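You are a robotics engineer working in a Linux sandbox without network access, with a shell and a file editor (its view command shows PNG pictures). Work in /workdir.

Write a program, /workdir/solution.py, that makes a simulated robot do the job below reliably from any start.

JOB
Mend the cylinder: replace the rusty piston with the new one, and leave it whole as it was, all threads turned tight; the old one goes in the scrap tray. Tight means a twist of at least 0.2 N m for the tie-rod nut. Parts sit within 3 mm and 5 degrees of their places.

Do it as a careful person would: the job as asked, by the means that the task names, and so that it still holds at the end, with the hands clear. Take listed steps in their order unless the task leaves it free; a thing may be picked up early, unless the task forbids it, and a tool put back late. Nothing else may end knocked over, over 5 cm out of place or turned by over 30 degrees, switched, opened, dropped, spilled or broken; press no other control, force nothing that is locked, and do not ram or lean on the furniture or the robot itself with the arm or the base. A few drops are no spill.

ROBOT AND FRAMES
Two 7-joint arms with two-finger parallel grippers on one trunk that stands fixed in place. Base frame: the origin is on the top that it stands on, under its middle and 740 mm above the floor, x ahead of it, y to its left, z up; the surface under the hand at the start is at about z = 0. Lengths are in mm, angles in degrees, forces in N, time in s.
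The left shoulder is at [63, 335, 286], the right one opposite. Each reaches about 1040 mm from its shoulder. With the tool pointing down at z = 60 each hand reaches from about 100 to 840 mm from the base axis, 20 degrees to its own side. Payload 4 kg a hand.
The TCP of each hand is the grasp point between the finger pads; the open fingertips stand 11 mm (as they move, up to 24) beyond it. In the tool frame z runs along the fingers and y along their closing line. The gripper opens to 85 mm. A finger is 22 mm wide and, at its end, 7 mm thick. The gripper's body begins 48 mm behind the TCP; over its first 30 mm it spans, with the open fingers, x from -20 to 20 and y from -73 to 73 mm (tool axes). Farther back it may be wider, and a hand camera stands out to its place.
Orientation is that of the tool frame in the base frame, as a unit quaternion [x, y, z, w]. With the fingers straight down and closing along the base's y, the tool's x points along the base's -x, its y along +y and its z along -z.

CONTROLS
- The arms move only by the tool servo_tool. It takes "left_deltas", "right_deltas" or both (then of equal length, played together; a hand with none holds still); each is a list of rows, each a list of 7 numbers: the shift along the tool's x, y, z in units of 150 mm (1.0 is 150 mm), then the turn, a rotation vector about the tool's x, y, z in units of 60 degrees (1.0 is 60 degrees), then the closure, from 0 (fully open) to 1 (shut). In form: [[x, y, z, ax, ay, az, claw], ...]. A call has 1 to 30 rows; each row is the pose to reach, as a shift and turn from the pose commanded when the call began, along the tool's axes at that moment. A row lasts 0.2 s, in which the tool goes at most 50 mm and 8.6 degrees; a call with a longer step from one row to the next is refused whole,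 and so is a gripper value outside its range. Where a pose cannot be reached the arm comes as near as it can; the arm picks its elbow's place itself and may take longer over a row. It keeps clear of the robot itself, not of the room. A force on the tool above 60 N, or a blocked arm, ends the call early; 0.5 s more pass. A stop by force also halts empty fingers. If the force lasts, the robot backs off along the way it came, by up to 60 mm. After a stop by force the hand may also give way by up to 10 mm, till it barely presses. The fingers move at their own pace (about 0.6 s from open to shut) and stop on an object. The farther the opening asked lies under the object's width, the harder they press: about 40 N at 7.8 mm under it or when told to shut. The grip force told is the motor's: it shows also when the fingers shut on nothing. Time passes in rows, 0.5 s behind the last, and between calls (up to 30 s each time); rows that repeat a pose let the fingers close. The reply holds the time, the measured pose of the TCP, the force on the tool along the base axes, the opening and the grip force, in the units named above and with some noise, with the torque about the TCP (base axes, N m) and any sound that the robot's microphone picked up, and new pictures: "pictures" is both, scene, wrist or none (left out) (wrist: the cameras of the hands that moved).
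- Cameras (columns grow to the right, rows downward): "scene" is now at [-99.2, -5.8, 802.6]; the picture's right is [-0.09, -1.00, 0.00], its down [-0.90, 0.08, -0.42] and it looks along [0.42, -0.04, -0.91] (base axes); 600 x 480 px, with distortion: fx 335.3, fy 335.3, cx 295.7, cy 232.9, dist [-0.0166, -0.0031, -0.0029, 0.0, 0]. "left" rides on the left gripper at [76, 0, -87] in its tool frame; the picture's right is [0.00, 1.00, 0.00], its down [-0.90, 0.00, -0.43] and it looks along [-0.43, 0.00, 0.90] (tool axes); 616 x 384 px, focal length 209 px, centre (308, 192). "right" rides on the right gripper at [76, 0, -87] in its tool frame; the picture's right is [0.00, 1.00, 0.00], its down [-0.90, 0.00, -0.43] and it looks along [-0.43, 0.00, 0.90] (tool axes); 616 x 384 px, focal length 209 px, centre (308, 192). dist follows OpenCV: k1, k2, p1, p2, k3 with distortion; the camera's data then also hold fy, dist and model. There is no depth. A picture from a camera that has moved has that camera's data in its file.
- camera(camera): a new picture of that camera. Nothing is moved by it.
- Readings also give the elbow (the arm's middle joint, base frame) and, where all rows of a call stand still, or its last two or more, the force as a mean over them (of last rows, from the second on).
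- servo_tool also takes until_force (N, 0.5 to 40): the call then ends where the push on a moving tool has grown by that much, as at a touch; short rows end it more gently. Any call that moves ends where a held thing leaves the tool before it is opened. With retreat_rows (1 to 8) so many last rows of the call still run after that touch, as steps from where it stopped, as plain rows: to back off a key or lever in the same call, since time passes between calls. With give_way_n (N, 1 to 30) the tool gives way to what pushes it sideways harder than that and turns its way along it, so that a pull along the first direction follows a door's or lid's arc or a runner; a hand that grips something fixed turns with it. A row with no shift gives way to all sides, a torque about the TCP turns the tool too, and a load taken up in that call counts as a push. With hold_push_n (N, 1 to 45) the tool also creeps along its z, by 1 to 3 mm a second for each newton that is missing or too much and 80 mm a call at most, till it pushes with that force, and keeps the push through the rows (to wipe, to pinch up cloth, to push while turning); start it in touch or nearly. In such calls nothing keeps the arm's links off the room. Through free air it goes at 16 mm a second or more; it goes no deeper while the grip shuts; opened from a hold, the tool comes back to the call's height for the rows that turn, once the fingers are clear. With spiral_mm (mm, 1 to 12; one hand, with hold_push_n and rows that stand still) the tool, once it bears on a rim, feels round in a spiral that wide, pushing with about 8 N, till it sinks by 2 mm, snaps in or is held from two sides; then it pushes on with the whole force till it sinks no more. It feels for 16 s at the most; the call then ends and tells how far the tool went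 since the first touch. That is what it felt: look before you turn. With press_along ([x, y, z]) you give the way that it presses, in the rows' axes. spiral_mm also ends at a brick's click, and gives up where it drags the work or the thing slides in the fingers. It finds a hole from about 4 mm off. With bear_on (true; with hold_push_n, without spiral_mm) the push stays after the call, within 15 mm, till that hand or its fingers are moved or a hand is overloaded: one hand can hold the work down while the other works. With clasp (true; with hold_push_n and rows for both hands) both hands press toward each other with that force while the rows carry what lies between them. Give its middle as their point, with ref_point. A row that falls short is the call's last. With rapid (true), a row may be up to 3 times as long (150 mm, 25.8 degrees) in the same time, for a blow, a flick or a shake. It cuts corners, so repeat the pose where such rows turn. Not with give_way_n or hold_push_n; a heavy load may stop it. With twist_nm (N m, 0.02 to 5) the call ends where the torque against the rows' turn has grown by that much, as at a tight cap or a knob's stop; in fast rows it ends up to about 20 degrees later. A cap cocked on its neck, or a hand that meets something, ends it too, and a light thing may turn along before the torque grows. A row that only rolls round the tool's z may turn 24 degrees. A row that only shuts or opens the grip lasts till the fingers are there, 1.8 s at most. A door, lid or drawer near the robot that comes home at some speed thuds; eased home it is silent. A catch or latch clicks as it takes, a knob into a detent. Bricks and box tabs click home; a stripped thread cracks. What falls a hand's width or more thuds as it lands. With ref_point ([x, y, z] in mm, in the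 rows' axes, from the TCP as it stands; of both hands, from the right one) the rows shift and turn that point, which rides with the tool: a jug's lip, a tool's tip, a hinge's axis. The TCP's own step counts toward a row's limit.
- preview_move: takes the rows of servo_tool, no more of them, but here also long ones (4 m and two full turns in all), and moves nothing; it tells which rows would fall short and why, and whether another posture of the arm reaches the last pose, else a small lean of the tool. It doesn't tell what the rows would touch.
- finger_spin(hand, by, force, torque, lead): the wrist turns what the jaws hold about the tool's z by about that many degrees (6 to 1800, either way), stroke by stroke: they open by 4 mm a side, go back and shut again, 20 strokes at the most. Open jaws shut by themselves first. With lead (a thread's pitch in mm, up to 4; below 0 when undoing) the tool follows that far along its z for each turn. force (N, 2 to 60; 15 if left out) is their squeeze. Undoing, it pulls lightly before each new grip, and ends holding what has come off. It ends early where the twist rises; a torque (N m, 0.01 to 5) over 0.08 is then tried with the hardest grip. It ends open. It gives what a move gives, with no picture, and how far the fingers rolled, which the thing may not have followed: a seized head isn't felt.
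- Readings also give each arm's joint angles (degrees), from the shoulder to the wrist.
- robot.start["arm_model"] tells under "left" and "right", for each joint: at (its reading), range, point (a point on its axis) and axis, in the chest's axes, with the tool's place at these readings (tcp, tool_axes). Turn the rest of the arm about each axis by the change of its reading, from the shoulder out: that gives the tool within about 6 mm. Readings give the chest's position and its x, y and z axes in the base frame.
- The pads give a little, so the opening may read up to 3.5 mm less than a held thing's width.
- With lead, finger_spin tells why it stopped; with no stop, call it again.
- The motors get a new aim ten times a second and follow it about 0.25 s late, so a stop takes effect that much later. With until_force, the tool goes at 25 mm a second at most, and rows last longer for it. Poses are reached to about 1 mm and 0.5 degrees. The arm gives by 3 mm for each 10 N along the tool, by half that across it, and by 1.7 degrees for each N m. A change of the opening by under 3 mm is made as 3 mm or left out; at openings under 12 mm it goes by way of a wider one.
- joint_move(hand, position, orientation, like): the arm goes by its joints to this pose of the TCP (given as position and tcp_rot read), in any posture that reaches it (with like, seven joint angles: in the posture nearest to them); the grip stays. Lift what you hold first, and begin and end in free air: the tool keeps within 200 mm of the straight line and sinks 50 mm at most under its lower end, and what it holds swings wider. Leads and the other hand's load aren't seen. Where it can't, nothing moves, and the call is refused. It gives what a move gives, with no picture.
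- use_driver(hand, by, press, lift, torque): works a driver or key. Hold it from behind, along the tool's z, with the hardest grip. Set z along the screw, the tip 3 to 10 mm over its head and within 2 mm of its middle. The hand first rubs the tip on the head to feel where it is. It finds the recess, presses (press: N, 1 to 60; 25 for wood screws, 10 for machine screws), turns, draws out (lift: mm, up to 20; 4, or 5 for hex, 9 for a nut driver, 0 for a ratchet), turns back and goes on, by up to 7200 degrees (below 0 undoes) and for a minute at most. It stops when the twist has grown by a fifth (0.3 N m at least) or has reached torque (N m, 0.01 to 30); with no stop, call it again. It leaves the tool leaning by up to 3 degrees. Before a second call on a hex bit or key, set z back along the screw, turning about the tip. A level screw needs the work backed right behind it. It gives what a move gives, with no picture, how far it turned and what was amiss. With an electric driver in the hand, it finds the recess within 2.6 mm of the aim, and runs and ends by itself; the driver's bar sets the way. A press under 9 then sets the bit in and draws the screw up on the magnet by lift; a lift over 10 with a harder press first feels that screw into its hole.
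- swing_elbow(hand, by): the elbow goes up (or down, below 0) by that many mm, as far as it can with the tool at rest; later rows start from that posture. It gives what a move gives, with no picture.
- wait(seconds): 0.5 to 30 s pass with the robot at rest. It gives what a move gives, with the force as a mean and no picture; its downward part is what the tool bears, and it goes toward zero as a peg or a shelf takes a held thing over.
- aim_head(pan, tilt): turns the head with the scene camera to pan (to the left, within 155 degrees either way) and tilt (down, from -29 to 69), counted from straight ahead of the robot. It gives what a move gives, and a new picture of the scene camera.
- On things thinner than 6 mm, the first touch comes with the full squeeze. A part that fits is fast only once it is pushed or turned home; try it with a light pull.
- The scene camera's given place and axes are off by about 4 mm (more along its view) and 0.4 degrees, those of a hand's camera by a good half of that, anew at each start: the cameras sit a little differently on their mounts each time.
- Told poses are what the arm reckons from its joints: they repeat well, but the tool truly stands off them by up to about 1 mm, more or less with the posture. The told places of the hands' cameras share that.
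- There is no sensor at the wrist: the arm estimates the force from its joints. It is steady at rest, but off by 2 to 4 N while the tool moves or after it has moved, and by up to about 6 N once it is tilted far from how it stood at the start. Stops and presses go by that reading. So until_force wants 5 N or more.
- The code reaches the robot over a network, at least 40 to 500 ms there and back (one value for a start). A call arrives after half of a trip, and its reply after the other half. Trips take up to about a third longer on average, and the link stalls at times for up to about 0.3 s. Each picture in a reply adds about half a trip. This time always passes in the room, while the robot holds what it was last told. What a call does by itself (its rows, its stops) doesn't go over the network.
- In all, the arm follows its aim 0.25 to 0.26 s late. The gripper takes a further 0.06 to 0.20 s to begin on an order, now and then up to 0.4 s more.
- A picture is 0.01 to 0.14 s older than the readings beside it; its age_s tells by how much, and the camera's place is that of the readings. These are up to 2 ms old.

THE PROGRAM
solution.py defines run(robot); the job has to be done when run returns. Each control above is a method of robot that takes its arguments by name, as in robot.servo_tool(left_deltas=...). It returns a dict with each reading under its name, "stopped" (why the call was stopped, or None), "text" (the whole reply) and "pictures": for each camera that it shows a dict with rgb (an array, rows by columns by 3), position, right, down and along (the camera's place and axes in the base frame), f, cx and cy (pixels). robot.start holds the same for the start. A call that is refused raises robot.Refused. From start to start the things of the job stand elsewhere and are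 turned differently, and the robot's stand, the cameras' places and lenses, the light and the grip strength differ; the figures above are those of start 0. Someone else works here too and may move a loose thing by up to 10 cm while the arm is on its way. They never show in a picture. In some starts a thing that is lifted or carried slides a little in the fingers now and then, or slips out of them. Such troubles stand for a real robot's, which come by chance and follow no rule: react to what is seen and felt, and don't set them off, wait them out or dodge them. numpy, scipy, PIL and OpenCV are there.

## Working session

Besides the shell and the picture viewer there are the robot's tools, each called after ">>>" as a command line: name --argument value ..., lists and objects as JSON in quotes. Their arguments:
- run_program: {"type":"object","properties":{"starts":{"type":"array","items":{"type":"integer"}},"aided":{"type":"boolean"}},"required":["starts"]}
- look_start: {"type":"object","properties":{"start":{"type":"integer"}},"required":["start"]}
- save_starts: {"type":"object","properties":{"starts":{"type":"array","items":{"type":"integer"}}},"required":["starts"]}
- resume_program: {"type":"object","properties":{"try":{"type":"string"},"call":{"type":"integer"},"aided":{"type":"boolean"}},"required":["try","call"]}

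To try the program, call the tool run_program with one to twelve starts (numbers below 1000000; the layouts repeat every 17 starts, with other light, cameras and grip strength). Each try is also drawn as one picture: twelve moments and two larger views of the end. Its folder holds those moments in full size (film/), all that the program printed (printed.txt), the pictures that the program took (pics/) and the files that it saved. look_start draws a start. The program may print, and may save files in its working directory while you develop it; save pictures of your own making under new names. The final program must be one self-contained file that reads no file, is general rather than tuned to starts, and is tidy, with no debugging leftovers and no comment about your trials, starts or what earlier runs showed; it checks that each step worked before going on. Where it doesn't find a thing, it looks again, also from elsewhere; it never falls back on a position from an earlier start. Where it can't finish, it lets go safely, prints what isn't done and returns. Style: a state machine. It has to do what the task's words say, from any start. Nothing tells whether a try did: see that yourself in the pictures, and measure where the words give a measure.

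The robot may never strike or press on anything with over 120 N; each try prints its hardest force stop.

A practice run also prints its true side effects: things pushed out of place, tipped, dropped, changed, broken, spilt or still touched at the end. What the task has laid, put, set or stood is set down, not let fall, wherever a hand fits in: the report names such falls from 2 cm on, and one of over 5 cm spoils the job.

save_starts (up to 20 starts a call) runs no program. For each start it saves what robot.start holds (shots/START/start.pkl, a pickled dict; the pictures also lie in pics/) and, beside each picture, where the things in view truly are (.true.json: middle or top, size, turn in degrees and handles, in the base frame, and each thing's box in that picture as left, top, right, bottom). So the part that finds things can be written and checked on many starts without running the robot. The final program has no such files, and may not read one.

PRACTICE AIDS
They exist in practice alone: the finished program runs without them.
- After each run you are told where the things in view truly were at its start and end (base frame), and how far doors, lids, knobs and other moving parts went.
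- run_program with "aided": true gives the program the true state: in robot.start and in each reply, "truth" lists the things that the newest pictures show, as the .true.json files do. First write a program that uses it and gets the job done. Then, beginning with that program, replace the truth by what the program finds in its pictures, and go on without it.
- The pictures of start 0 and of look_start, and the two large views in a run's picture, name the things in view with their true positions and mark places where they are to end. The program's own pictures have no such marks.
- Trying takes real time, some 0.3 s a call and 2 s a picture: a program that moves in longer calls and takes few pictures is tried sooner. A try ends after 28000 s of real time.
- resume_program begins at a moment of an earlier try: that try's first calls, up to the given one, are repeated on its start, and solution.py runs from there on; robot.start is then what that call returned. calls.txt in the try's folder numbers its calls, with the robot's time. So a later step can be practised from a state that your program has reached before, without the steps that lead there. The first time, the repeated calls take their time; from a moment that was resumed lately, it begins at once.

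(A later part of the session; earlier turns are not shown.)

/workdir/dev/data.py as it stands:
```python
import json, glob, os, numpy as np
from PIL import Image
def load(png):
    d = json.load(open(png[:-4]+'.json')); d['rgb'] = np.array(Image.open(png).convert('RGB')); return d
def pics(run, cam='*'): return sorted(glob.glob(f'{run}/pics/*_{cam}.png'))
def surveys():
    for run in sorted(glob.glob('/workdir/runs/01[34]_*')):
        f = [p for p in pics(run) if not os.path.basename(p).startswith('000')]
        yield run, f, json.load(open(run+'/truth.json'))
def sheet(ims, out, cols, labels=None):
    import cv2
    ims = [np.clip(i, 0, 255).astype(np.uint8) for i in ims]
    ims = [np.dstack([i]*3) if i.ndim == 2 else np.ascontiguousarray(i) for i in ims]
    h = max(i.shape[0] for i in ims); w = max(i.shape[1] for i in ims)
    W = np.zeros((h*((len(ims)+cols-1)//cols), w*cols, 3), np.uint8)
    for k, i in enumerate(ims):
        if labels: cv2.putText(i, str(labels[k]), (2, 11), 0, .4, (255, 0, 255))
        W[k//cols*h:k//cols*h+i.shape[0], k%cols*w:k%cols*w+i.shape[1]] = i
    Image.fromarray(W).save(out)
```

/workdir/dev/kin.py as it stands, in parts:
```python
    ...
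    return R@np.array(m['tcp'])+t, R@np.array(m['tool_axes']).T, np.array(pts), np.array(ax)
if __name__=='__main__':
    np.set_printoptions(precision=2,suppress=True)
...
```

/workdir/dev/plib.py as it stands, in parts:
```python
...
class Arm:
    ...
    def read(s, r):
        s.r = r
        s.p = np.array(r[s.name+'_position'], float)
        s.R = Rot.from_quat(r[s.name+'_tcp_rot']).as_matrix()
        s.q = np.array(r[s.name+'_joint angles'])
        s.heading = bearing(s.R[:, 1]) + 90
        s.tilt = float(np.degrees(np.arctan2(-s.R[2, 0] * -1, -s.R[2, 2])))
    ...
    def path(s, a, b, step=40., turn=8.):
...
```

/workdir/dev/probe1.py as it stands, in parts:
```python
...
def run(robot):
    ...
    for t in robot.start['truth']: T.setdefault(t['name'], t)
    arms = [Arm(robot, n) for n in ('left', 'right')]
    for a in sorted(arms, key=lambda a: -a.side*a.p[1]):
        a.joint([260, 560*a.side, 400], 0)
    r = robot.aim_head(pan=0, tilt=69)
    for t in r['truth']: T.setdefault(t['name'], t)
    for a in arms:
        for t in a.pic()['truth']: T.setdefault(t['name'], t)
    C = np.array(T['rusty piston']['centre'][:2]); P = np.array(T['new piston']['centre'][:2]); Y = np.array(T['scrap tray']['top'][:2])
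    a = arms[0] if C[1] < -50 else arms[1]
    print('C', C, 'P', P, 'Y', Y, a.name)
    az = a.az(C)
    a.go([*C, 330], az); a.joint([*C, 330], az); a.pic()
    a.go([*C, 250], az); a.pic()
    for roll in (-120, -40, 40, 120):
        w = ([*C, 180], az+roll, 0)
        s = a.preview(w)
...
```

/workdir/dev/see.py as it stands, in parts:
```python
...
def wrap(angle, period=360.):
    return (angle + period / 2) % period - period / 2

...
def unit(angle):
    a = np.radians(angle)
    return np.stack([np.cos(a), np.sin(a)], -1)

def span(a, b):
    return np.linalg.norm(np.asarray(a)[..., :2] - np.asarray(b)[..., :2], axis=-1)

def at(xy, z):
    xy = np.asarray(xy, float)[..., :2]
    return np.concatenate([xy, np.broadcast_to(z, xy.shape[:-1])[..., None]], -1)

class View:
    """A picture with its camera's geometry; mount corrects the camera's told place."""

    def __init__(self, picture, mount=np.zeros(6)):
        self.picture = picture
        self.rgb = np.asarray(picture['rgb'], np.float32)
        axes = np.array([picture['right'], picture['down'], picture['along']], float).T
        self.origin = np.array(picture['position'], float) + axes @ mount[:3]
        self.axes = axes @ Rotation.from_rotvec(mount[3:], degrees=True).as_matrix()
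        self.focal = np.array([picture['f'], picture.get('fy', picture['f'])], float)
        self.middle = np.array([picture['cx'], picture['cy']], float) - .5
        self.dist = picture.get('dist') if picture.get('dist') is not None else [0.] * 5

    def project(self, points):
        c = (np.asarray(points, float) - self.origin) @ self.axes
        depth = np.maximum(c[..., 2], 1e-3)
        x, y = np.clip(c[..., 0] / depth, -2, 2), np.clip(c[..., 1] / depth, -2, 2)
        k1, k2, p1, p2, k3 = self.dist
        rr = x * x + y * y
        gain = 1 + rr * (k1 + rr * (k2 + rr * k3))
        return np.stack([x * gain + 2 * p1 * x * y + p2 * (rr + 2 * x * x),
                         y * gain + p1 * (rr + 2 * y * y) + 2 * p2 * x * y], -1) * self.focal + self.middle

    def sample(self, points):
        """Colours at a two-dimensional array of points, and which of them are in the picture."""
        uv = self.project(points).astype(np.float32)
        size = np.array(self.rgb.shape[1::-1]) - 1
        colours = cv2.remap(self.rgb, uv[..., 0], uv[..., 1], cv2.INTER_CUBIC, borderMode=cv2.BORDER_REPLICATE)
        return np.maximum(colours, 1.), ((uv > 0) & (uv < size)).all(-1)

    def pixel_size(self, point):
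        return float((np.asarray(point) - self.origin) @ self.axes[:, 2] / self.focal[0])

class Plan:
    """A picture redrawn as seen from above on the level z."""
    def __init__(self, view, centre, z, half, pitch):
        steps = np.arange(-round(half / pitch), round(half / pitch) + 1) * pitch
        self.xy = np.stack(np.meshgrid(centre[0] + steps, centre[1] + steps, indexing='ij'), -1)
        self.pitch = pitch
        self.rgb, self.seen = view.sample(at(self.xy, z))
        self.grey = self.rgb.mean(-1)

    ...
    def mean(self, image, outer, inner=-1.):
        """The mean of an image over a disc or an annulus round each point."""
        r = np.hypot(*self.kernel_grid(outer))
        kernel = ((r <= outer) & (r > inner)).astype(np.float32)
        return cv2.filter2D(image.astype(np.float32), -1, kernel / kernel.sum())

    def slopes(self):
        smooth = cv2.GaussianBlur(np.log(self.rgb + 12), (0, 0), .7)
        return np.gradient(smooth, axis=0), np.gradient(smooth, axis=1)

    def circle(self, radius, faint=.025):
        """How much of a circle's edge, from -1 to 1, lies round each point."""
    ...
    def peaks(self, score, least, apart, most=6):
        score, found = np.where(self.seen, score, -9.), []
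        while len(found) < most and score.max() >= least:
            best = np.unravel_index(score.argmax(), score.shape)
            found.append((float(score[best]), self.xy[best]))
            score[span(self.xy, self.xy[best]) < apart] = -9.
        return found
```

```bash
cd /workdir; python - <<'E'
s=open('dev/see.py').read()
s=s.replace('''    def __init__(self, picture, mount=np.zeros(6)):
        self.picture = picture
''','''    def __init__(self, picture, mount=np.zeros(6), hand=None):
        self.picture, self.hand = picture, hand
''').replace('''        return np.maximum(colours, 1.), ((uv > 0) & (uv < size)).all(-1)
''','''        return np.maximum(colours, 1.), ((uv > 0) & (uv < size)).all(-1) & ~self.behind_fingers(points)

    def behind_fingers(self, points):
        if self.hand is None:
            return np.zeros(points.shape[:-1], bool)
        position, axes, opening = self.hand
        eye, ends = (self.origin - position) @ axes, (points - position) @ axes
        share = (eye[0] - 11) / np.maximum(eye[0] - ends[..., 0], 1e-3)
        _, y, z = np.moveaxis(eye + share[..., None] * (ends - eye), -1, 0)
        return (share < 1) & (z < 26) & ((abs(y) > opening / 2) | (z < -35))
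''')
s+='''
def contrast(a, b):
    return (a - b) / (a + b + 8)

def redness(rgb):
    r, g, b = np.moveaxis(rgb, -1, 0)
    return (contrast(r, g) > .2) & (contrast(r, g) > 1.5 * contrast(g, b))

def yellowness(rgb):
    r, g, b = np.moveaxis(rgb, -1, 0)
    return (contrast(g, b) > .27) & (abs(contrast(r, g) - .03) < .1)

def work_area(xy):
    return (xy[..., 0] > -60) & (xy[..., 0] < 520) & (abs(xy[..., 1]) < 560)

def plainness(plan, limit=.035):
    gx, gy = plan.slopes()
    return plan.seen & (np.hypot(gx.mean(-1), gy.mean(-1)) < limit)

def cylinder_guesses(view):
    plan = Plan(view, (230, 0), 94, 600, 3.)
    red = redness(plan.rgb) & plan.seen
    table = np.median(plan.grey[work_area(plan.xy) & plainness(plan)])
    score = plan.mean(red, 45) - 2 * plan.mean(red, 110, 70) - plan.mean(plan.grey > 1.45 * table, 100, 60)
    return plan.peaks(score * work_area(plan.xy), .1, 80, 4)

def bare_table(view, near):
    plan = Plan(view, (230, 0), 0, 600, 3.)
    plain = plainness(plan)
    round_it = plain & (span(plan.xy, near) < 200) & ~yellowness(plan.rgb)
    ratio = np.log(plan.rgb / np.median(plan.rgb[round_it], 0))
    alike = plain & (abs(ratio.mean(-1)) < .33) & (np.ptp(ratio, axis=-1) < .2)
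    alike = ndimage.binary_opening(ndimage.median_filter(alike, 3), iterations=3)
    labels, _ = ndimage.label(alike)
    return plan, np.isin(labels, labels[alike & round_it])

def piston_guesses(views):
    found = []
    for view in views:
        plan = Plan(view, (230, 0), 16, 600, 2.5)
        score = plan.circle(31) * plan.mean(plainness(plan), 62, 44)
        found += plan.peaks(score * work_area(plan.xy), .25, 30, 3)
    return sorted(found, key=lambda f: -f[0])

def tray_room(view):
    plan = Plan(view, (230, 0), 20, 600, 3.)
    yellow = ndimage.binary_closing(yellowness(plan.rgb) & plan.seen & work_area(plan.xy), iterations=2)
    return plan, ndimage.distance_transform_edt(yellow) * plan.pitch
'''
open('dev/see.py','w').write(s)
E
cat >> dev/data.py <<'E'
def hand_of(d, opening):
    """tool pose from the told camera pose"""
    A = np.array([d['right'], d['down'], d['along']]).T
    c, s = np.cos(np.radians(25.5)), np.sin(np.radians(25.5))
    M = np.array([[0, 1, 0], [-c, 0, -s], [-s, 0, c]]).T
    R = A @ M.T
    return np.array(d['position']) - R @ [75.7, 0, -87], R, opening
E
cat > /tmp/t1.py <<'E'
import sys,time; sys.path.insert(0,'/workdir/dev')
from see import *; from data import *
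np.set_printoptions(precision=2,suppress=True,linewidth=200)
ims=[];L=[]
for run,f,T in surveys():
    P=np.array(T['new piston']['centre'][:2]);C=np.array(T['rusty piston']['centre'][:2]); Y=T['scrap tray']['top']
    d=[load(p) for p in f[:3]]
    V=[View(d[0])]+[View(x,hand=hand_of(x,85)) for x in d[1:]]
    t=time.time()
    cg=cylinder_guesses(V[0]); pg=piston_guesses(V); pl,room=tray_room(V[0]); i=np.unravel_index(room.argmax(),room.shape)
    print(run[-2:],'cyl',[(round(a,2),int(span(x,C))) for a,x in cg],'pis',[(round(a,2),int(span(x,P))) for a,x in pg[:5]],'tray',room.max().round(),int(span(pl.xy[i],Y)),round(time.time()-t,1))
    pl,free=bare_table(V[0],cg[0][1]); im=pl.rgb.copy(); im[free,2]+=70; im[room>0,0]=255
    ims.append(im[90:310][::-1,::-1]);L.append(run[-2:])
sheet(ims,'/tmp/m1.png',4,L)
E
python /tmp/t1.py
```

```text
34 cyl [(0.52, 6)] pis [(0.72, 2), (0.62, 212), (0.55, 6), (0.55, 301), (0.46, 204)] tray 86.0 17 0.4
35 cyl [(0.54, 2)] pis [(0.67, 3), (0.55, 4), (0.55, 166), (0.48, 153), (0.45, 266)] tray 86.0 7 0.3
36 cyl [(0.58, 10)] pis [(0.69, 4), (0.44, 159), (0.43, 163), (0.41, 912), (0.31, 114)] tray 84.0 8 0.4
37 cyl [(0.54, 3)] pis [(0.56, 375), (0.54, 252), (0.43, 242), (0.42, 17), (0.39, 13)] tray 84.0 12 0.3
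38 cyl [(0.56, 8)] pis [(0.62, 272), (0.54, 390), (0.49, 262), (0.45, 384), (0.45, 3)] tray 83.0 23 0.3
39 cyl [(0.56, 13)] pis [(0.66, 9), (0.59, 390), (0.52, 372), (0.5, 511), (0.48, 12)] tray 84.0 19 0.3
40 cyl [(0.5, 7)] pis [(0.82, 4), (0.56, 237), (0.54, 324), (0.4, 226), (0.34, 313)] tray 87.0 11 0.4
41 cyl [(0.53, 0)] pis [(0.66, 8), (0.62, 113), (0.6, 6), (0.5, 225), (0.47, 220)] tray 85.0 24 0.5
42 cyl [(0.56, 2)] pis [(0.66, 8), (0.64, 6), (0.61, 141), (0.54, 230), (0.45, 138)] tray 83.0 18 0.5
43 cyl [(0.54, 7)] pis [(0.66, 2), (0.52, 4), (0.52, 368), (0.46, 350), (0.37, 418)] tray 83.0 16 0.4
44 cyl [(0.52, 5)] pis [(0.77, 5), (0.59, 307), (0.58, 242), (0.43, 8), (0.39, 298)] tray 85.0 10 0.5
45 cyl [(0.54, 6)] pis [(0.79, 4), (0.53, 317), (0.5, 404), (0.42, 393), (0.39, 305)] tray 84.0 1 0.3
46 cyl [(0.54, 1)] pis [(0.72, 7), (0.6, 248), (0.57, 133), (0.55, 5), (0.46, 237)] tray 85.0 20 0.3
47 cyl [(0.47, 4)] pis [(0.59, 1), (0.58, 6), (0.51, 225), (0.47, 219), (0.41, 125)] tray 84.0 24 0.4
48 cyl [(0.56, 8)] pis [(0.7, 11), (0.6, 183), (0.57, 288), (0.5, 175), (0.43, 6)] tray 84.0 31 0.5
49 cyl [(0.53, 6)] pis [(0.86, 6), (0.64, 378), (0.56, 289), (0.48, 274), (0.42, 359)] tray 83.0 13 0.4
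50 cyl [(0.51, 5)] pis [(0.68, 13), (0.61, 229), (0.57, 126), (0.53, 8), (0.4, 228)] tray 84.0 19 0.3
```

View /tmp/m1.png

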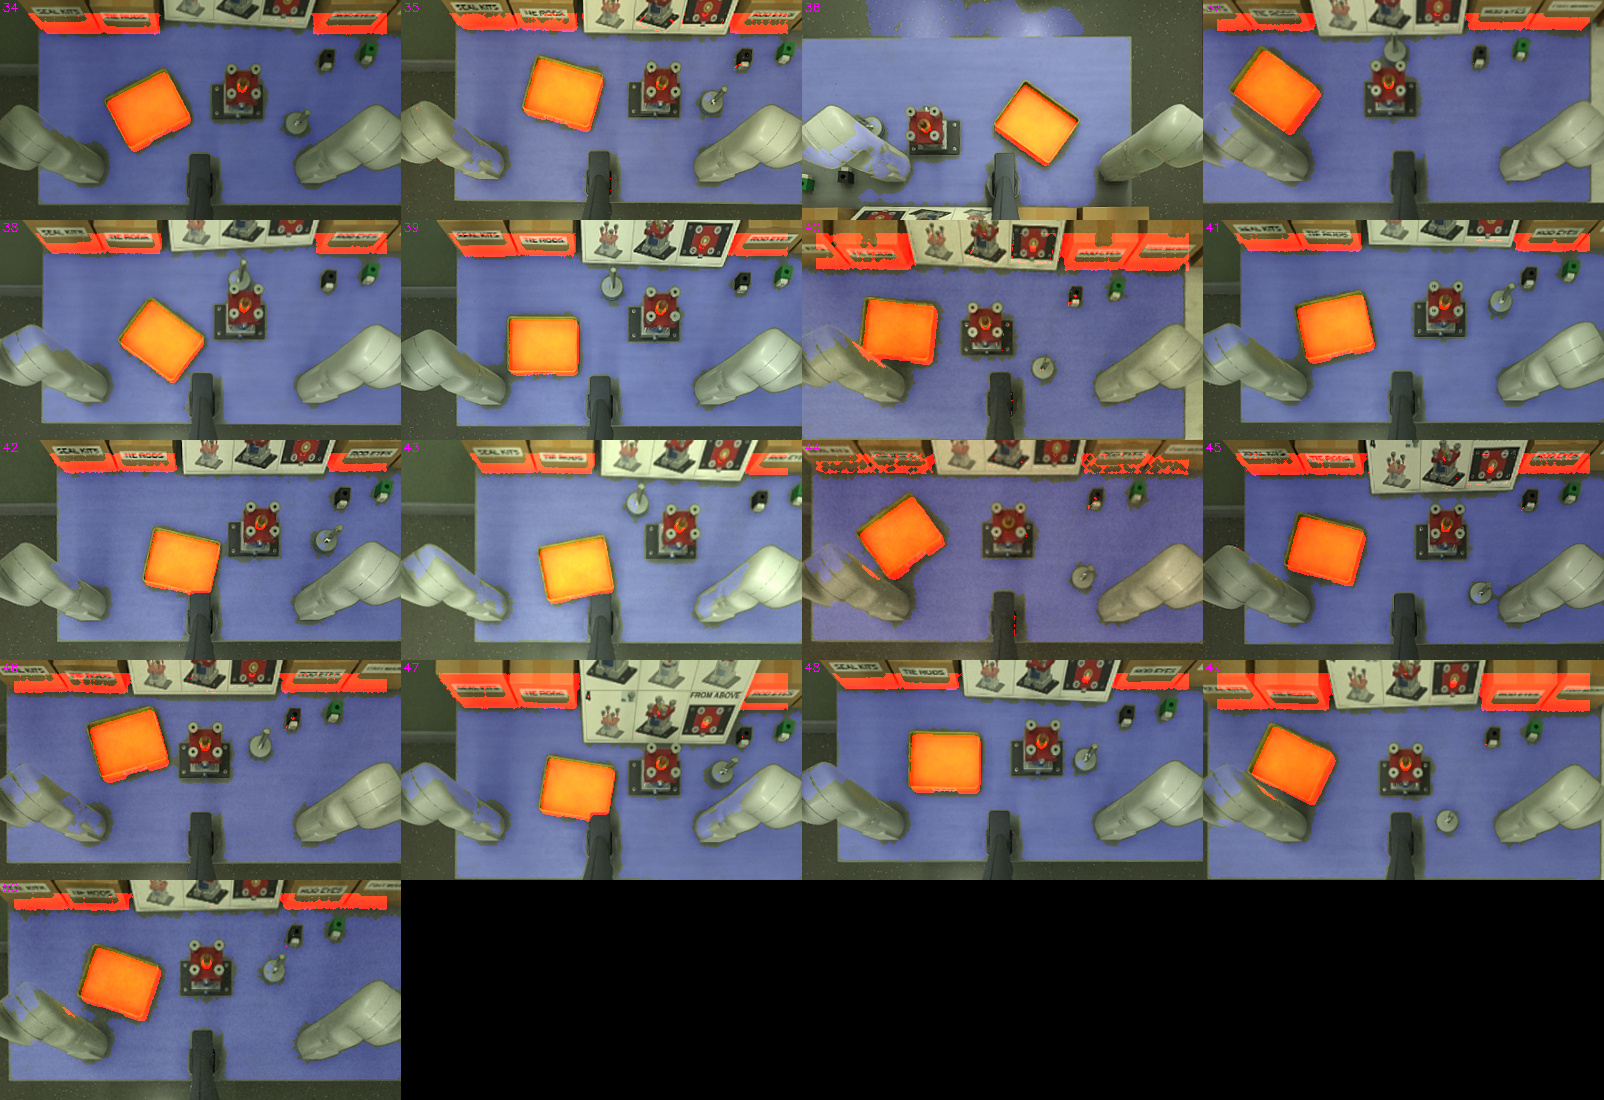

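```bash
cd /workdir; python - <<'E'
s=open('dev/see.py').read()
s=s.replace("        self.rgb = np.asarray(picture['rgb'], np.float32)\n","        self.rgb = balanced(np.asarray(picture['rgb'], np.float32))\n")
s=s.replace('class View:','''def balanced(rgb):
    """The picture with its colour cast taken out: the greyish parts become grey."""
    logs = np.log(cv2.blur(rgb, (5, 5))[::4, ::4].reshape(-1, 3) + 1)
    tints = logs - logs.mean(1, keepdims=True)
    lit = (logs.mean(1) > np.log(70)) & (logs.max(1) < np.log(240))
    cast = np.zeros(3, np.float32)
    for tolerance in (.4, .2, .12):
        greyish = lit & (np.ptp(tints - cast, axis=1) < tolerance)
        if greyish.sum() > 200:
            cast = np.median(tints[greyish], 0)
    return rgb * np.exp(-cast)

class View:''')
open('dev/see.py','w').write(s)
E
cat > /tmp/t2.py <<'E'
import sys,time; sys.path.insert(0,'/workdir/dev')
from see import *; from data import *
np.set_printoptions(precision=2,suppress=True,linewidth=200)
import collections
D=collections.defaultdict(list)
for run,f,T in surveys():
    P=np.array(T['new piston']['centre'][:2]);C=np.array(T['rusty piston']['centre'][:2]); Y=T['scrap tray']['top']
    for k,p in enumerate(f):
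        d=load(p); v=View(d,hand=hand_of(d,85) if k else None)
        a=np.arange(0,360,45)
        pts={'tray':at(np.array(Y[:2])+40*unit(a),4),'red':at(C+24*unit(a),94),'gland':at(C+12*unit(a),110),'rust':at(C+3*unit(a),130)}
        if 'stock carton' in T: pts['carton']=at(np.array(T['stock carton']['centre'][:2])+[-60,0]+40*unit(a),90)
        if k<3: pts['disc']=at(P+20*unit(a),16); pts['table']=at(P+50*unit(a),0)
        for n,q in pts.items():
            c,ok=v.sample(q[None])
            if ok.all() and (k in(0,4,5,6,7) or n in('disc','table','tray')):
                c=np.median(c[0],0); D[n].append([contrast(c[0],c[1]),contrast(c[1],c[2]),c.mean()])
for n,x in D.items(): print(n,len(x),*np.percentile(x,[0,5,50,95,100],axis=0).T)
E
python /tmp/t2.py
```

```text
tray 91 [0.06 0.06 0.07 0.08 0.08] [0.37 0.39 0.5  0.56 0.58] [ 86.25  96.84 123.89 152.61 177.38]
red 84 [0.29 0.34 0.4  0.46 0.47] [-0.02 -0.01  0.03  0.12  0.17] [ 40.37  44.85  63.58  99.19 121.47]
gland 84 [0.04 0.06 0.13 0.23 0.4 ] [0.1  0.19 0.35 0.42 0.44] [ 52.54  58.64  86.2  198.38 210.63]
rust 84 [0.16 0.2  0.22 0.24 0.43] [0.   0.13 0.17 0.2  0.3 ] [ 48.57  53.71  67.76  84.18 101.54]
carton 16 [0.12 0.12 0.13 0.14 0.14] [0.17 0.19 0.23 0.25 0.25] [ 80.43  88.09  95.28 119.73 139.67]
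disc 34 [-0.02 -0.02 -0.01  0.01  0.01] [-0.04 -0.04 -0.01  0.02  0.02] [ 91.78 107.36 131.07 211.15 233.92]
table 33 [-0.02 -0.02 -0.01  0.01  0.04] [-0.05 -0.02 -0.01 -0.    0.  ] [ 64.9   75.45  89.84 118.94 125.36]
```

```bash
cd /workdir; python - <<'E'
s=open('dev/see.py').read()
s=s.replace("(contrast(g, b) > .27) & (abs(contrast(r, g) - .03) < .1)","(contrast(g, b) > .31) & (abs(contrast(r, g) - .06) < .055)")
s=s.replace("        score = plan.circle(31) * plan.mean(plainness(plan), 62, 44)\n","""        light = plan.mean(plan.rgb.min(-1), 26) / plan.mean(plan.grey, 62, 44)
        score = plan.circle(31) * np.sqrt(plan.mean(plainness(plan), 62, 44).clip(0)) * np.clip(3 * light - 2, 0, 1)
""")
s+='''
def fit_circle(view, centre, radius, sign=0, reach=2.):
    """Fits a level circle to the edges near it. sign is 1 where it is darker inside, -1 where lighter.
    Gives its centre, its radius and the share of the circle that was found."""
    centre, size, rays = np.array(centre, float), radius, unit(np.arange(0, 360, 7.5))
    pixel = view.pixel_size(centre)
    for width in (reach + pixel, 1.5 * pixel, 1.2 * pixel):
        radii = size + np.arange(-width - pixel, width + pixel, pixel / 6)
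        colours, seen = view.sample(at(centre[:2] + rays[:, None] * radii[:, None], centre[2]))
        slope = ndimage.gaussian_filter1d(colours, 3, axis=1, order=1) * 6
        slope = sign * slope.mean(-1) if sign else np.sqrt((slope ** 2).mean(-1))
        best = (slope * np.exp(-.5 * ((radii - size) / width) ** 2)).argmax(1)
        near = np.abs(np.arange(len(radii)) - best[:, None]) <= 4
        best = np.where(near, slope, -np.inf).argmax(1)
        sharp = seen.all(1) & (slope[np.arange(len(rays)), best] > 3) & (best > 1) & (best < len(radii) - 2)
        if sharp.sum() < 10:
            return centre, size, 0.
        terms, edges = np.c_[rays, np.ones(len(rays))][sharp], radii[best][sharp] - radius
        step = np.array([0, 0, size - radius])
        for scale in (4, 2, 1, .5, .35, .35):
            weights = 1 / (1 + ((terms @ step - edges) / (scale * pixel)) ** 2) ** 2
            step = np.linalg.solve(terms.T * weights @ terms + np.diag([.01, .01, .5]), terms.T * weights @ edges)
        centre[:2] += step[:2]
        size = radius + step[2]
    return centre, size, float((abs(terms @ step - edges) < .5 * pixel).sum() / len(rays))

def nut_score(plan):
    pale = plan.rgb.min(-1)
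    bore = contrast(plan.mean(pale, 10.5, 6), plan.mean(pale, 3))
    return np.clip(3 * bore, 0, 1) * (plan.circle(4.3) + plan.circle(12.3)) / 2

def corners(centre, turn):
    return np.asarray(centre)[:2] + 31 * np.sqrt(2) * unit(turn + np.array([45, 225, 135, 315]))

def square_of(plan, score):
    """The best place and turn for the four tie rods, by the weakest two of four scores."""
    best = (-1., None, None)
    for turn in np.arange(0, 90, 1.5):
        shifted = np.sort([ndimage.shift(score, -c / plan.pitch, order=1) for c in corners((0, 0), turn)], 0)
        fit = shifted[:2].mean(0)
        where = np.unravel_index(fit.argmax(), fit.shape)
        if fit[where] > best[0]:
            best = (float(fit[where]), plan.xy[where], float(turn))
    return best

def calibrate(sightings, centre, turn):
    """The hand camera's true mount and the cylinder's place, from the nuts as seen from several sides."""
    def misfit(x):
        nuts = at(corners(x[6:8], x[8]), 122)
        errors = []
        for view, index, pixel in sightings:
            errors.append((view.remounted(x[:6]).project(nuts[index]) - pixel) / .15)
        return np.r_[np.concatenate(errors), x[:3] / 2.5, x[3:6] / .25]
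    fit = least_squares(misfit, np.r_[np.zeros(6), centre, turn], loss='soft_l1', f_scale=2.)
    return fit.x[:6], fit.x[6:8], fit.x[8], float(np.sqrt(np.mean(fit.fun[:-6] ** 2)) * .15)
'''
s=s.replace("""        axes = np.array([picture['right'], picture['down'], picture['along']], float).T
        self.origin = np.array(picture['position'], float) + axes @ mount[:3]
        self.axes = axes @ Rotation.from_rotvec(mount[3:], degrees=True).as_matrix()
""","        self.remounted(mount)\n").replace("""    def project(self, points):""","""    def remounted(self, mount):
        axes = np.array([self.picture[key] for key in ('right', 'down', 'along')], float).T
        self.origin = np.array(self.picture['position'], float) + axes @ mount[:3]
        self.axes = axes @ Rotation.from_rotvec(mount[3:], degrees=True).as_matrix()
        return self

    def project(self, points):""")
open('dev/see.py','w').write(s)
E
cat > /tmp/t3.py <<'E'
import sys,time; sys.path.insert(0,'/workdir/dev')
from see import *; from data import *
np.set_printoptions(precision=2,suppress=True,linewidth=200)
for run,f,T in surveys():
    C=np.array(T['rusty piston']['centre'][:2]); S=[]; sc=[]; sh=[]; rr=[]; c0=None
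    for p in f[3:9]:
        d=load(p); h=hand_of(d,85)
        if span(h[0],C)>8: continue
        v=View(d,hand=h); pl=Plan(v,C+[8,-5],122,85,max(1,v.pixel_size(at(C,122))*.75))
        s,c,t=square_of(pl,nut_score(pl)); sc.append(s)
        if c0 is None: c0,t0=c,t
        t=t0+wrap(t-t0,90)
        for i,n in enumerate(corners(c,t)):
            q,r,share=fit_circle(v,at(n,122),4.3,1,1.5); sh.append(share); rr.append(r)
            if share>.5: S.append((v,i,v.project(q)))
    m,c,t,rms=calibrate(S,c0,t0)
    print(run[-2:],np.array(sc),'share %.2f %.2f r %.2f %.2f'%(min(sh),np.median(sh),min(rr),np.median(rr)),len(S),m,c-C,'%.2f rms %.2f'%(wrap(t,90),rms))
E
python /tmp/t3.py; python /tmp/t1.py | cut -c1-130
```

```text
34 [0.91 0.94 0.82 0.85 0.89 0.7 ] share 1.00 1.00 r 3.27 3.82 24 [-1.24 -0.15  1.43  0.06 -0.18 -0.04] [-0.   -0.12] 0.18 rms 0.11
35 [0.82 0.85 0.72 0.84 0.78 0.72] share 1.00 1.00 r 3.30 4.03 24 [ 0.05 -1.13  2.35  0.04 -0.1  -0.04] [0.51 0.06] -0.14 rms 0.11
36 [0.91 0.92 0.75 0.9 ] share 1.00 1.00 r 2.92 3.54 16 [-1.83 -0.24  0.18 -0.03 -0.06  0.  ] [ 0.27 -0.31] -0.01 rms 0.08
37 [0.77 0.65 0.82 0.69 0.63 0.73] share 0.85 1.00 r 3.99 4.14 24 [ 0.55 -0.15 -2.19 -0.2  -0.05 -0.03] [1.11 0.01] -0.12 rms 0.12
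38 [0.94 0.93 0.8  0.83 0.91 0.66] share 0.96 1.00 r 2.99 3.63 24 [ 1.13  0.91 -0.95 -0.02 -0.15 -0.13] [-0.22  0.18] -0.01 rms 0.12
39 [0.82 0.81 0.7  0.67 0.73 0.65] share 1.00 1.00 r 3.55 4.09 24 [-0.9   1.24 -2.26 -0.15 -0.07 -0.04] [ 0.18 -0.06] -0.20 rms 0.09
40 [0.71 0.67 0.76 0.62 0.58 0.73] share 0.88 1.00 r 4.19 4.31 24 [ 1.79  0.01  4.12 -0.02 -0.07 -0.06] [0.77 0.8 ] 0.03 rms 0.20
41 [0.89 0.91 0.72 0.84 0.86 0.66] share 0.92 1.00 r 3.69 4.07 24 [-0.2   0.3  -0.75 -0.02  0.03  0.06] [-0.58  0.71] -0.09 rms 0.24
42 [0.89 0.93 0.84 0.86 0.91 0.75] share 1.00 1.00 r 3.52 4.04 24 [-1.03 -0.54  0.96  0.02 -0.08  0.  ] [-0.48 -0.26] -0.11 rms 0.09
43 [0.87 0.88 0.72 0.82 0.84 0.67] share 1.00 1.00 r 3.23 4.02 24 [-1.7   0.39  3.06  0.08  0.24  0.13] [0.13 0.54] -0.29 rms 0.12
44 [0.65 0.68 0.84 0.76 0.74 0.82] share 0.94 1.00 r 3.88 4.02 24 [-1.26  0.72  2.21  0.21  0.07 -0.02] [ 0.34 -1.17] -0.26 rms 0.14
45 [0.88 0.94 0.86 0.86 0.92 0.67] share 1.00 1.00 r 3.33 4.04 24 [-0.94  1.76  1.13  0.02 -0.05 -0.04] [ 0.1  -0.12] 0.03 rms 0.07
46 [0.81 0.7  0.87 0.8  0.79 0.79] share 1.00 1.00 r 3.70 3.98 24 [ 0.08 -0.53  0.22 -0.26  0.04  0.05] [-0.03 -0.33] 0.22 rms 0.15
47 [0.88 0.91 0.68 0.75 0.86 0.71] share 1.00 1.00 r 2.86 3.84 24 [ 0.95 -1.34  3.31  0.01  0.18  0.04] [ 0.55 -0.05] -0.04 rms 0.09
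48 [0.9  0.91 0.79 0.89 0.86 0.73] share 0.94 1.00 r 3.33 3.97 24 [ 2.25  0.92  2.32 -0.08  0.05  0.05] [-0.63  0.09] 0.04 rms 0.08
49 [0.73 0.64 0.68 0.64 0.63 0.65] share 0.71 1.00 r 3.43 4.29 24 [-0.27 -1.39  4.42 -0.19  0.12  0.08] [-0.12  0.46] -0.28 rms 0.16
50 [0.66 0.72 0.87 0.79 0.7  0.84] share 0.90 1.00 r 4.03 4.16 24 [1.14 1.32 0.15 0.04 0.07 0.01] [-0.63  0.32] -0.11 rms 0.08
34 cyl [(0.6, 6)] pis [(0.74, 2), (0.65, 6), (0.37, 186), (0.3, 810), (0.28, 213)] tray 82.0 17 0.4
35 cyl [(0.61, 2)] pis [(0.7, 3), (0.65, 4), (0.33, 187), (0.33, 775), (0.29, 782)] tray 80.0 15 0.5
36 cyl [(0.64, 11)] pis [(0.73, 4), (0.44, 912), (0.33, 114), (0.31, 4), (0.3, 734)] tray 82.0 19 0.5
37 cyl [(0.59, 3)] pis [(0.52, 13), (0.51, 17), (0.44, 6), (0.38, 544), (0.36, 146)] tray 81.0 13 0.4
38 cyl [(0.63, 6)] pis [(0.56, 4), (0.39, 437), (0.39, 7), (0.3, 609), (0.29, 599)] tray 79.0 13 0.4
39 cyl [(0.63, 13)] pis [(0.7, 7), (0.59, 12), (0.46, 7), (0.36, 480), (0.35, 502)] tray 78.0 6 0.4
40 cyl [(0.61, 7)] pis [(0.83, 4), (0.35, 11), (0.34, 184), (0.33, 288), (0.33, 557)] tray 82.0 4 0.4
41 cyl [(0.61, 4)] pis [(0.7, 8), (0.69, 6), (0.35, 262), (0.32, 258), (0.25, 847)] tray 80.0 13 0.5
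42 cyl [(0.63, 2)] pis [(0.73, 6), (0.7, 8), (0.32, 163), (0.31, 885), (0.25, 818)] tray 79.0 12 0.5
43 cyl [(0.63, 7)] pis [(0.7, 2), (0.63, 4), (0.41, 418), (0.34, 590), (0.26, 603)] tray 79.0 2 0.4
44 cyl [(0.6, 5)] pis [(0.79, 5), (0.56, 8), (0.45, 239), (0.36, 196), (0.33, 640)] tray 80.0 11 0.4
45 cyl [(0.61, 6)] pis [(0.8, 4), (0.37, 198), (0.35, 630), (0.29, 3), (0.26, 183)] tray 79.0 15 0.6
46 cyl [(0.63, 1)] pis [(0.74, 7), (0.65, 5), (0.43, 166), (0.34, 169), (0.33, 622)] tray 81.0 10 0.4
47 cyl [(0.53, 4)] pis [(0.68, 7), (0.65, 1), (0.35, 152), (0.34, 797), (0.27, 448)] tray 79.0 24 0.4
48 cyl [(0.62, 8)] pis [(0.72, 11), (0.57, 9), (0.34, 705), (0.33, 233), (0.27, 672)] tray 81.0 15 0.6
49 cyl [(0.61, 6)] pis [(0.87, 6), (0.35, 175), (0.33, 175), (0.32, 394), (0.31, 449)] tray 80.0 20 0.4
50 cyl [(0.6, 7)] pis [(0.71, 13), (0.63, 8), (0.38, 202), (0.36, 206), (0.32, 287)] tray 80.0 19 0.4
```

```bash
cd /workdir; ls dev; wc -l dev/see.py; python - <<'E'
import sys; sys.path.insert(0,'/workdir/dev')
from see import *; from data import *
ims=[];L=[]
for run,f,T in surveys():
    P=np.array(T['new piston']['centre'][:2])
    for p in f[7:]:
        d=load(p); h=hand_of(d,45)
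        if span(h[0],P)<10 and h[0][2]<170:
            u,v=View(d).project(at(P,40)).astype(int)
            u=np.clip(u,100,516); v=np.clip(v,90,290)
            ims.append(cv2.resize(d['rgb'][v-90:v+90,u-100:u+100],None,fx=1.5,fy=1.5,interpolation=cv2.INTER_CUBIC)); L.append(run[-2:])
sheet(ims,'/tmp/m1.png',6,L)
E
```

```text
data.py
kin.py
lib0.py
mont.py
plib.py
pp.sh
probe1.py
see.py
227 dev/see.py
```

View /tmp/m1.png

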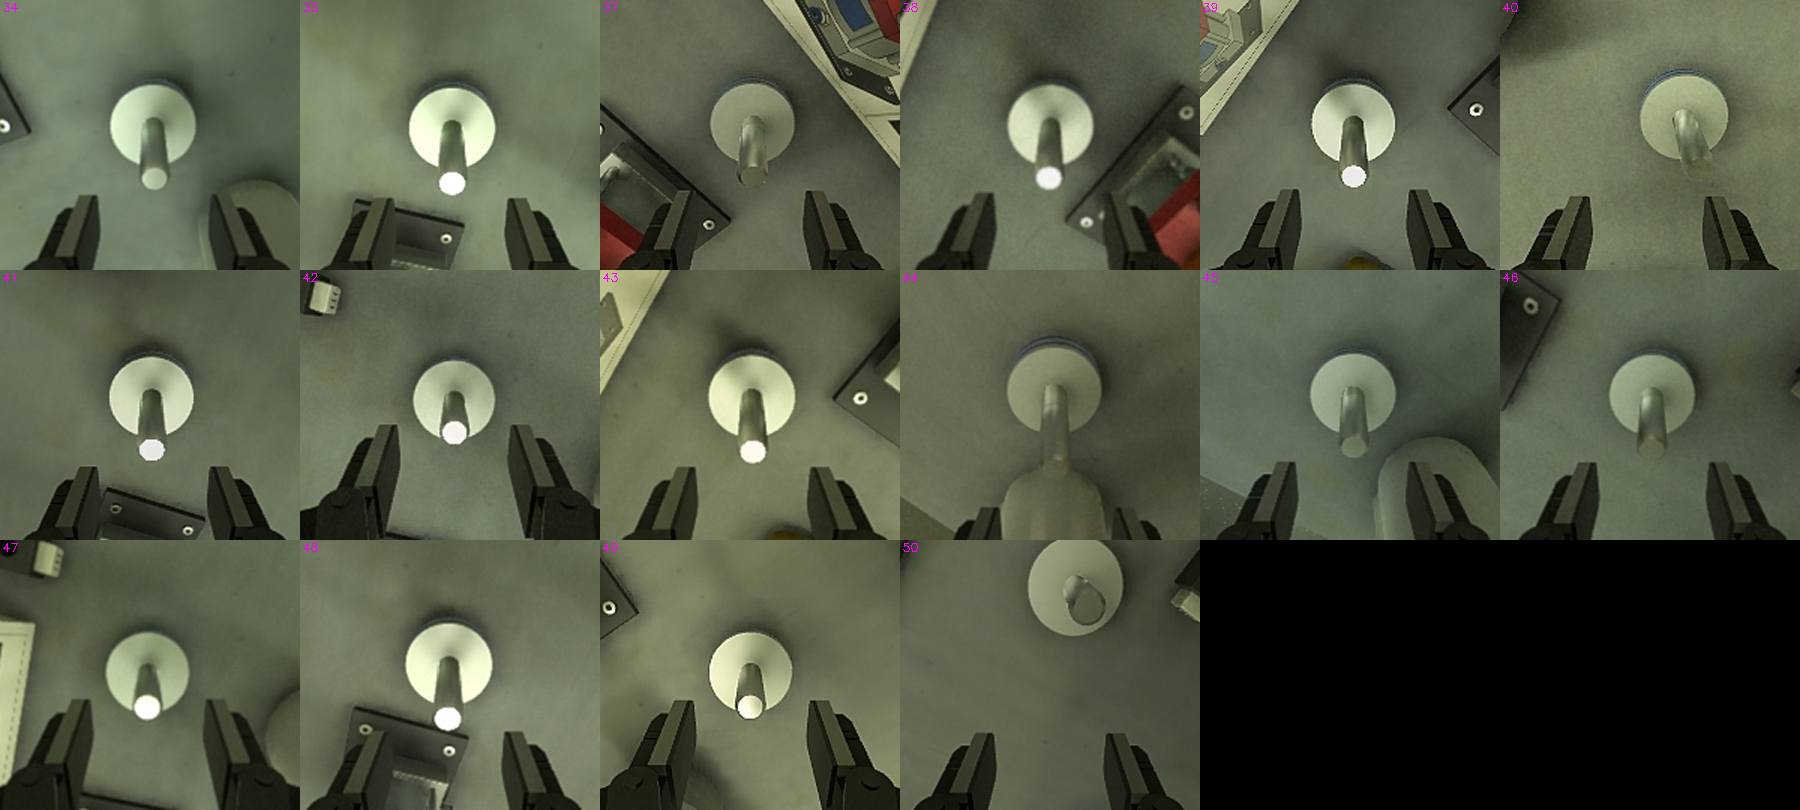

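```bash
cd /workdir; cat > /tmp/t4.py <<'E'
import sys,time; sys.path.insert(0,'/workdir/dev')
from see import *; from data import *
np.set_printoptions(precision=2,suppress=True,linewidth=200)
def mount_of(f,C):
    S=[];c0=None
    for p in f[3:9]:
        d=load(p); h=hand_of(d,85)
        if span(h[0],C)>8: continue
        v=View(d,hand=h); pl=Plan(v,C,122,85,max(1,v.pixel_size(at(C,122))*.75))
        s,c,t=square_of(pl,nut_score(pl))
        if c0 is None: c0,t0=c,t
        t=t0+wrap(t-t0,90)
        for i,n in enumerate(corners(c,t)):
            q,r,share=fit_circle(v,at(n,122),4.1,1,1.5)
            if share>.5: S.append((v,i,v.project(q)))
    return calibrate(S,c0,t0)
if __name__=='__main__':
  for run,f,T in surveys():
    P=np.array(T['new piston']['centre'][:2]);C=np.array(T['rusty piston']['centre'][:2])
    m=mount_of(f,C)[0]; out=run[-2:]
    for p in f[7:]:
        d=load(p); h=hand_of(d,45)
        if span(h[0],P)>10: continue
        v=View(d,m,h); pl=Plan(v,P,16,140,1.3); pk=pl.peaks(pl.circle(31),.2,30,2)
        c,r,sh=fit_circle(v,at(pk[0][1],16),31,-1,2)
        e=c[:2]-P; u=v.origin[:2]-P; u/=np.linalg.norm(u)
        out+=' | %s %.2f/%.2f along %.1f across %.1f r %.2f sh %.2f'%(p[-13:-9],pk[0][0],pk[1][0],e@u,e@[-u[1],u[0]],r,sh)
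    print(out)
E
python /tmp/t4.py; sed -n 30,44p runs/013_start40/calls.txt | tr '\n' ';'
```

```text
34 | /038 0.87/0.34 along -1.8 across -0.1 r 31.33 sh 0.92 | /040 0.79/0.36 along -2.5 across 0.2 r 31.53 sh 0.90
35 | /035 0.85/0.38 along -2.3 across 0.4 r 31.39 sh 0.94 | /037 0.78/0.40 along -3.1 across 0.3 r 31.53 sh 0.90
36
37 | 036_ 0.80/0.33 along -1.1 across -1.3 r 31.16 sh 0.92 | 038_ 0.73/0.25 along -1.8 across -1.2 r 31.37 sh 0.83
38 | /037 0.89/0.36 along -2.0 across 0.4 r 31.57 sh 0.92 | /039 0.83/0.32 along -3.1 across 0.3 r 31.68 sh 0.90
39 | /035 0.83/0.41 along -2.0 across 0.2 r 31.17 sh 0.90 | /037 0.76/0.39 along -3.1 across 0.1 r 31.35 sh 0.88
40 | 036_ 0.81/0.42 along -0.9 across -0.7 r 31.18 sh 0.92 | 038_ 0.72/0.33 along 4.0 across -25.4 r 31.53 sh 0.88
41 | /036 0.85/0.35 along -2.7 across -0.1 r 31.25 sh 0.90 | /038 0.81/0.39 along -3.6 across -0.3 r 31.42 sh 0.92
42 | /041 0.96/0.36 along -1.1 across -0.6 r 31.26 sh 1.00 | /043 0.85/0.35 along -1.2 across -0.7 r 31.47 sh 0.94
43 | /035 0.89/0.34 along -2.5 across 0.6 r 31.32 sh 0.92 | /037 0.74/0.36 along -3.5 across 0.6 r 31.56 sh 0.90
44 | 046_ 0.79/0.20 along -3.2 across -0.6 r 31.42 sh 0.92 | 049_ 0.74/0.23 along -4.9 across -0.8 r 31.73 sh 0.90
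45 | /042 0.83/0.36 along -3.1 across 0.4 r 31.25 sh 0.96 | /044 0.78/0.23 along -3.4 across 0.5 r 31.45 sh 0.88
46 | 036_ 0.83/0.31 along -2.9 across -0.2 r 31.30 sh 0.94 | 038_ 0.72/0.40 along -3.1 across -0.3 r 31.55 sh 0.88
47 | /041 0.96/0.42 along -1.3 across 0.9 r 31.46 sh 1.00 | /044 0.82/0.44 along -1.7 across 0.8 r 31.63 sh 0.90
48 | /039 0.88/0.32 along -2.6 across -1.1 r 31.32 sh 0.92 | /041 0.80/0.34 along -3.5 across -0.9 r 31.60 sh 0.90
49 | 048_ 0.95/0.38 along -2.8 across -0.3 r 31.14 sh 1.00 | 050_ 0.74/0.35 along -2.8 across 0.0 r 31.46 sh 0.88
50 | 036_ 0.83/0.37 along -2.0 across 0.1 r 31.18 sh 0.90 | 038_ 0.93/0.43 along 52.2 across -16.6 r 31.50 sh 1.00
30 45.0 s camera;31 46.1 s servo_tool;32 46.2 s camera;33 47.4 s servo_tool;34 49.3 s servo_tool;35 49.4 s preview_move;36 51.8 s servo_tool;37 51.8 s camera;
```

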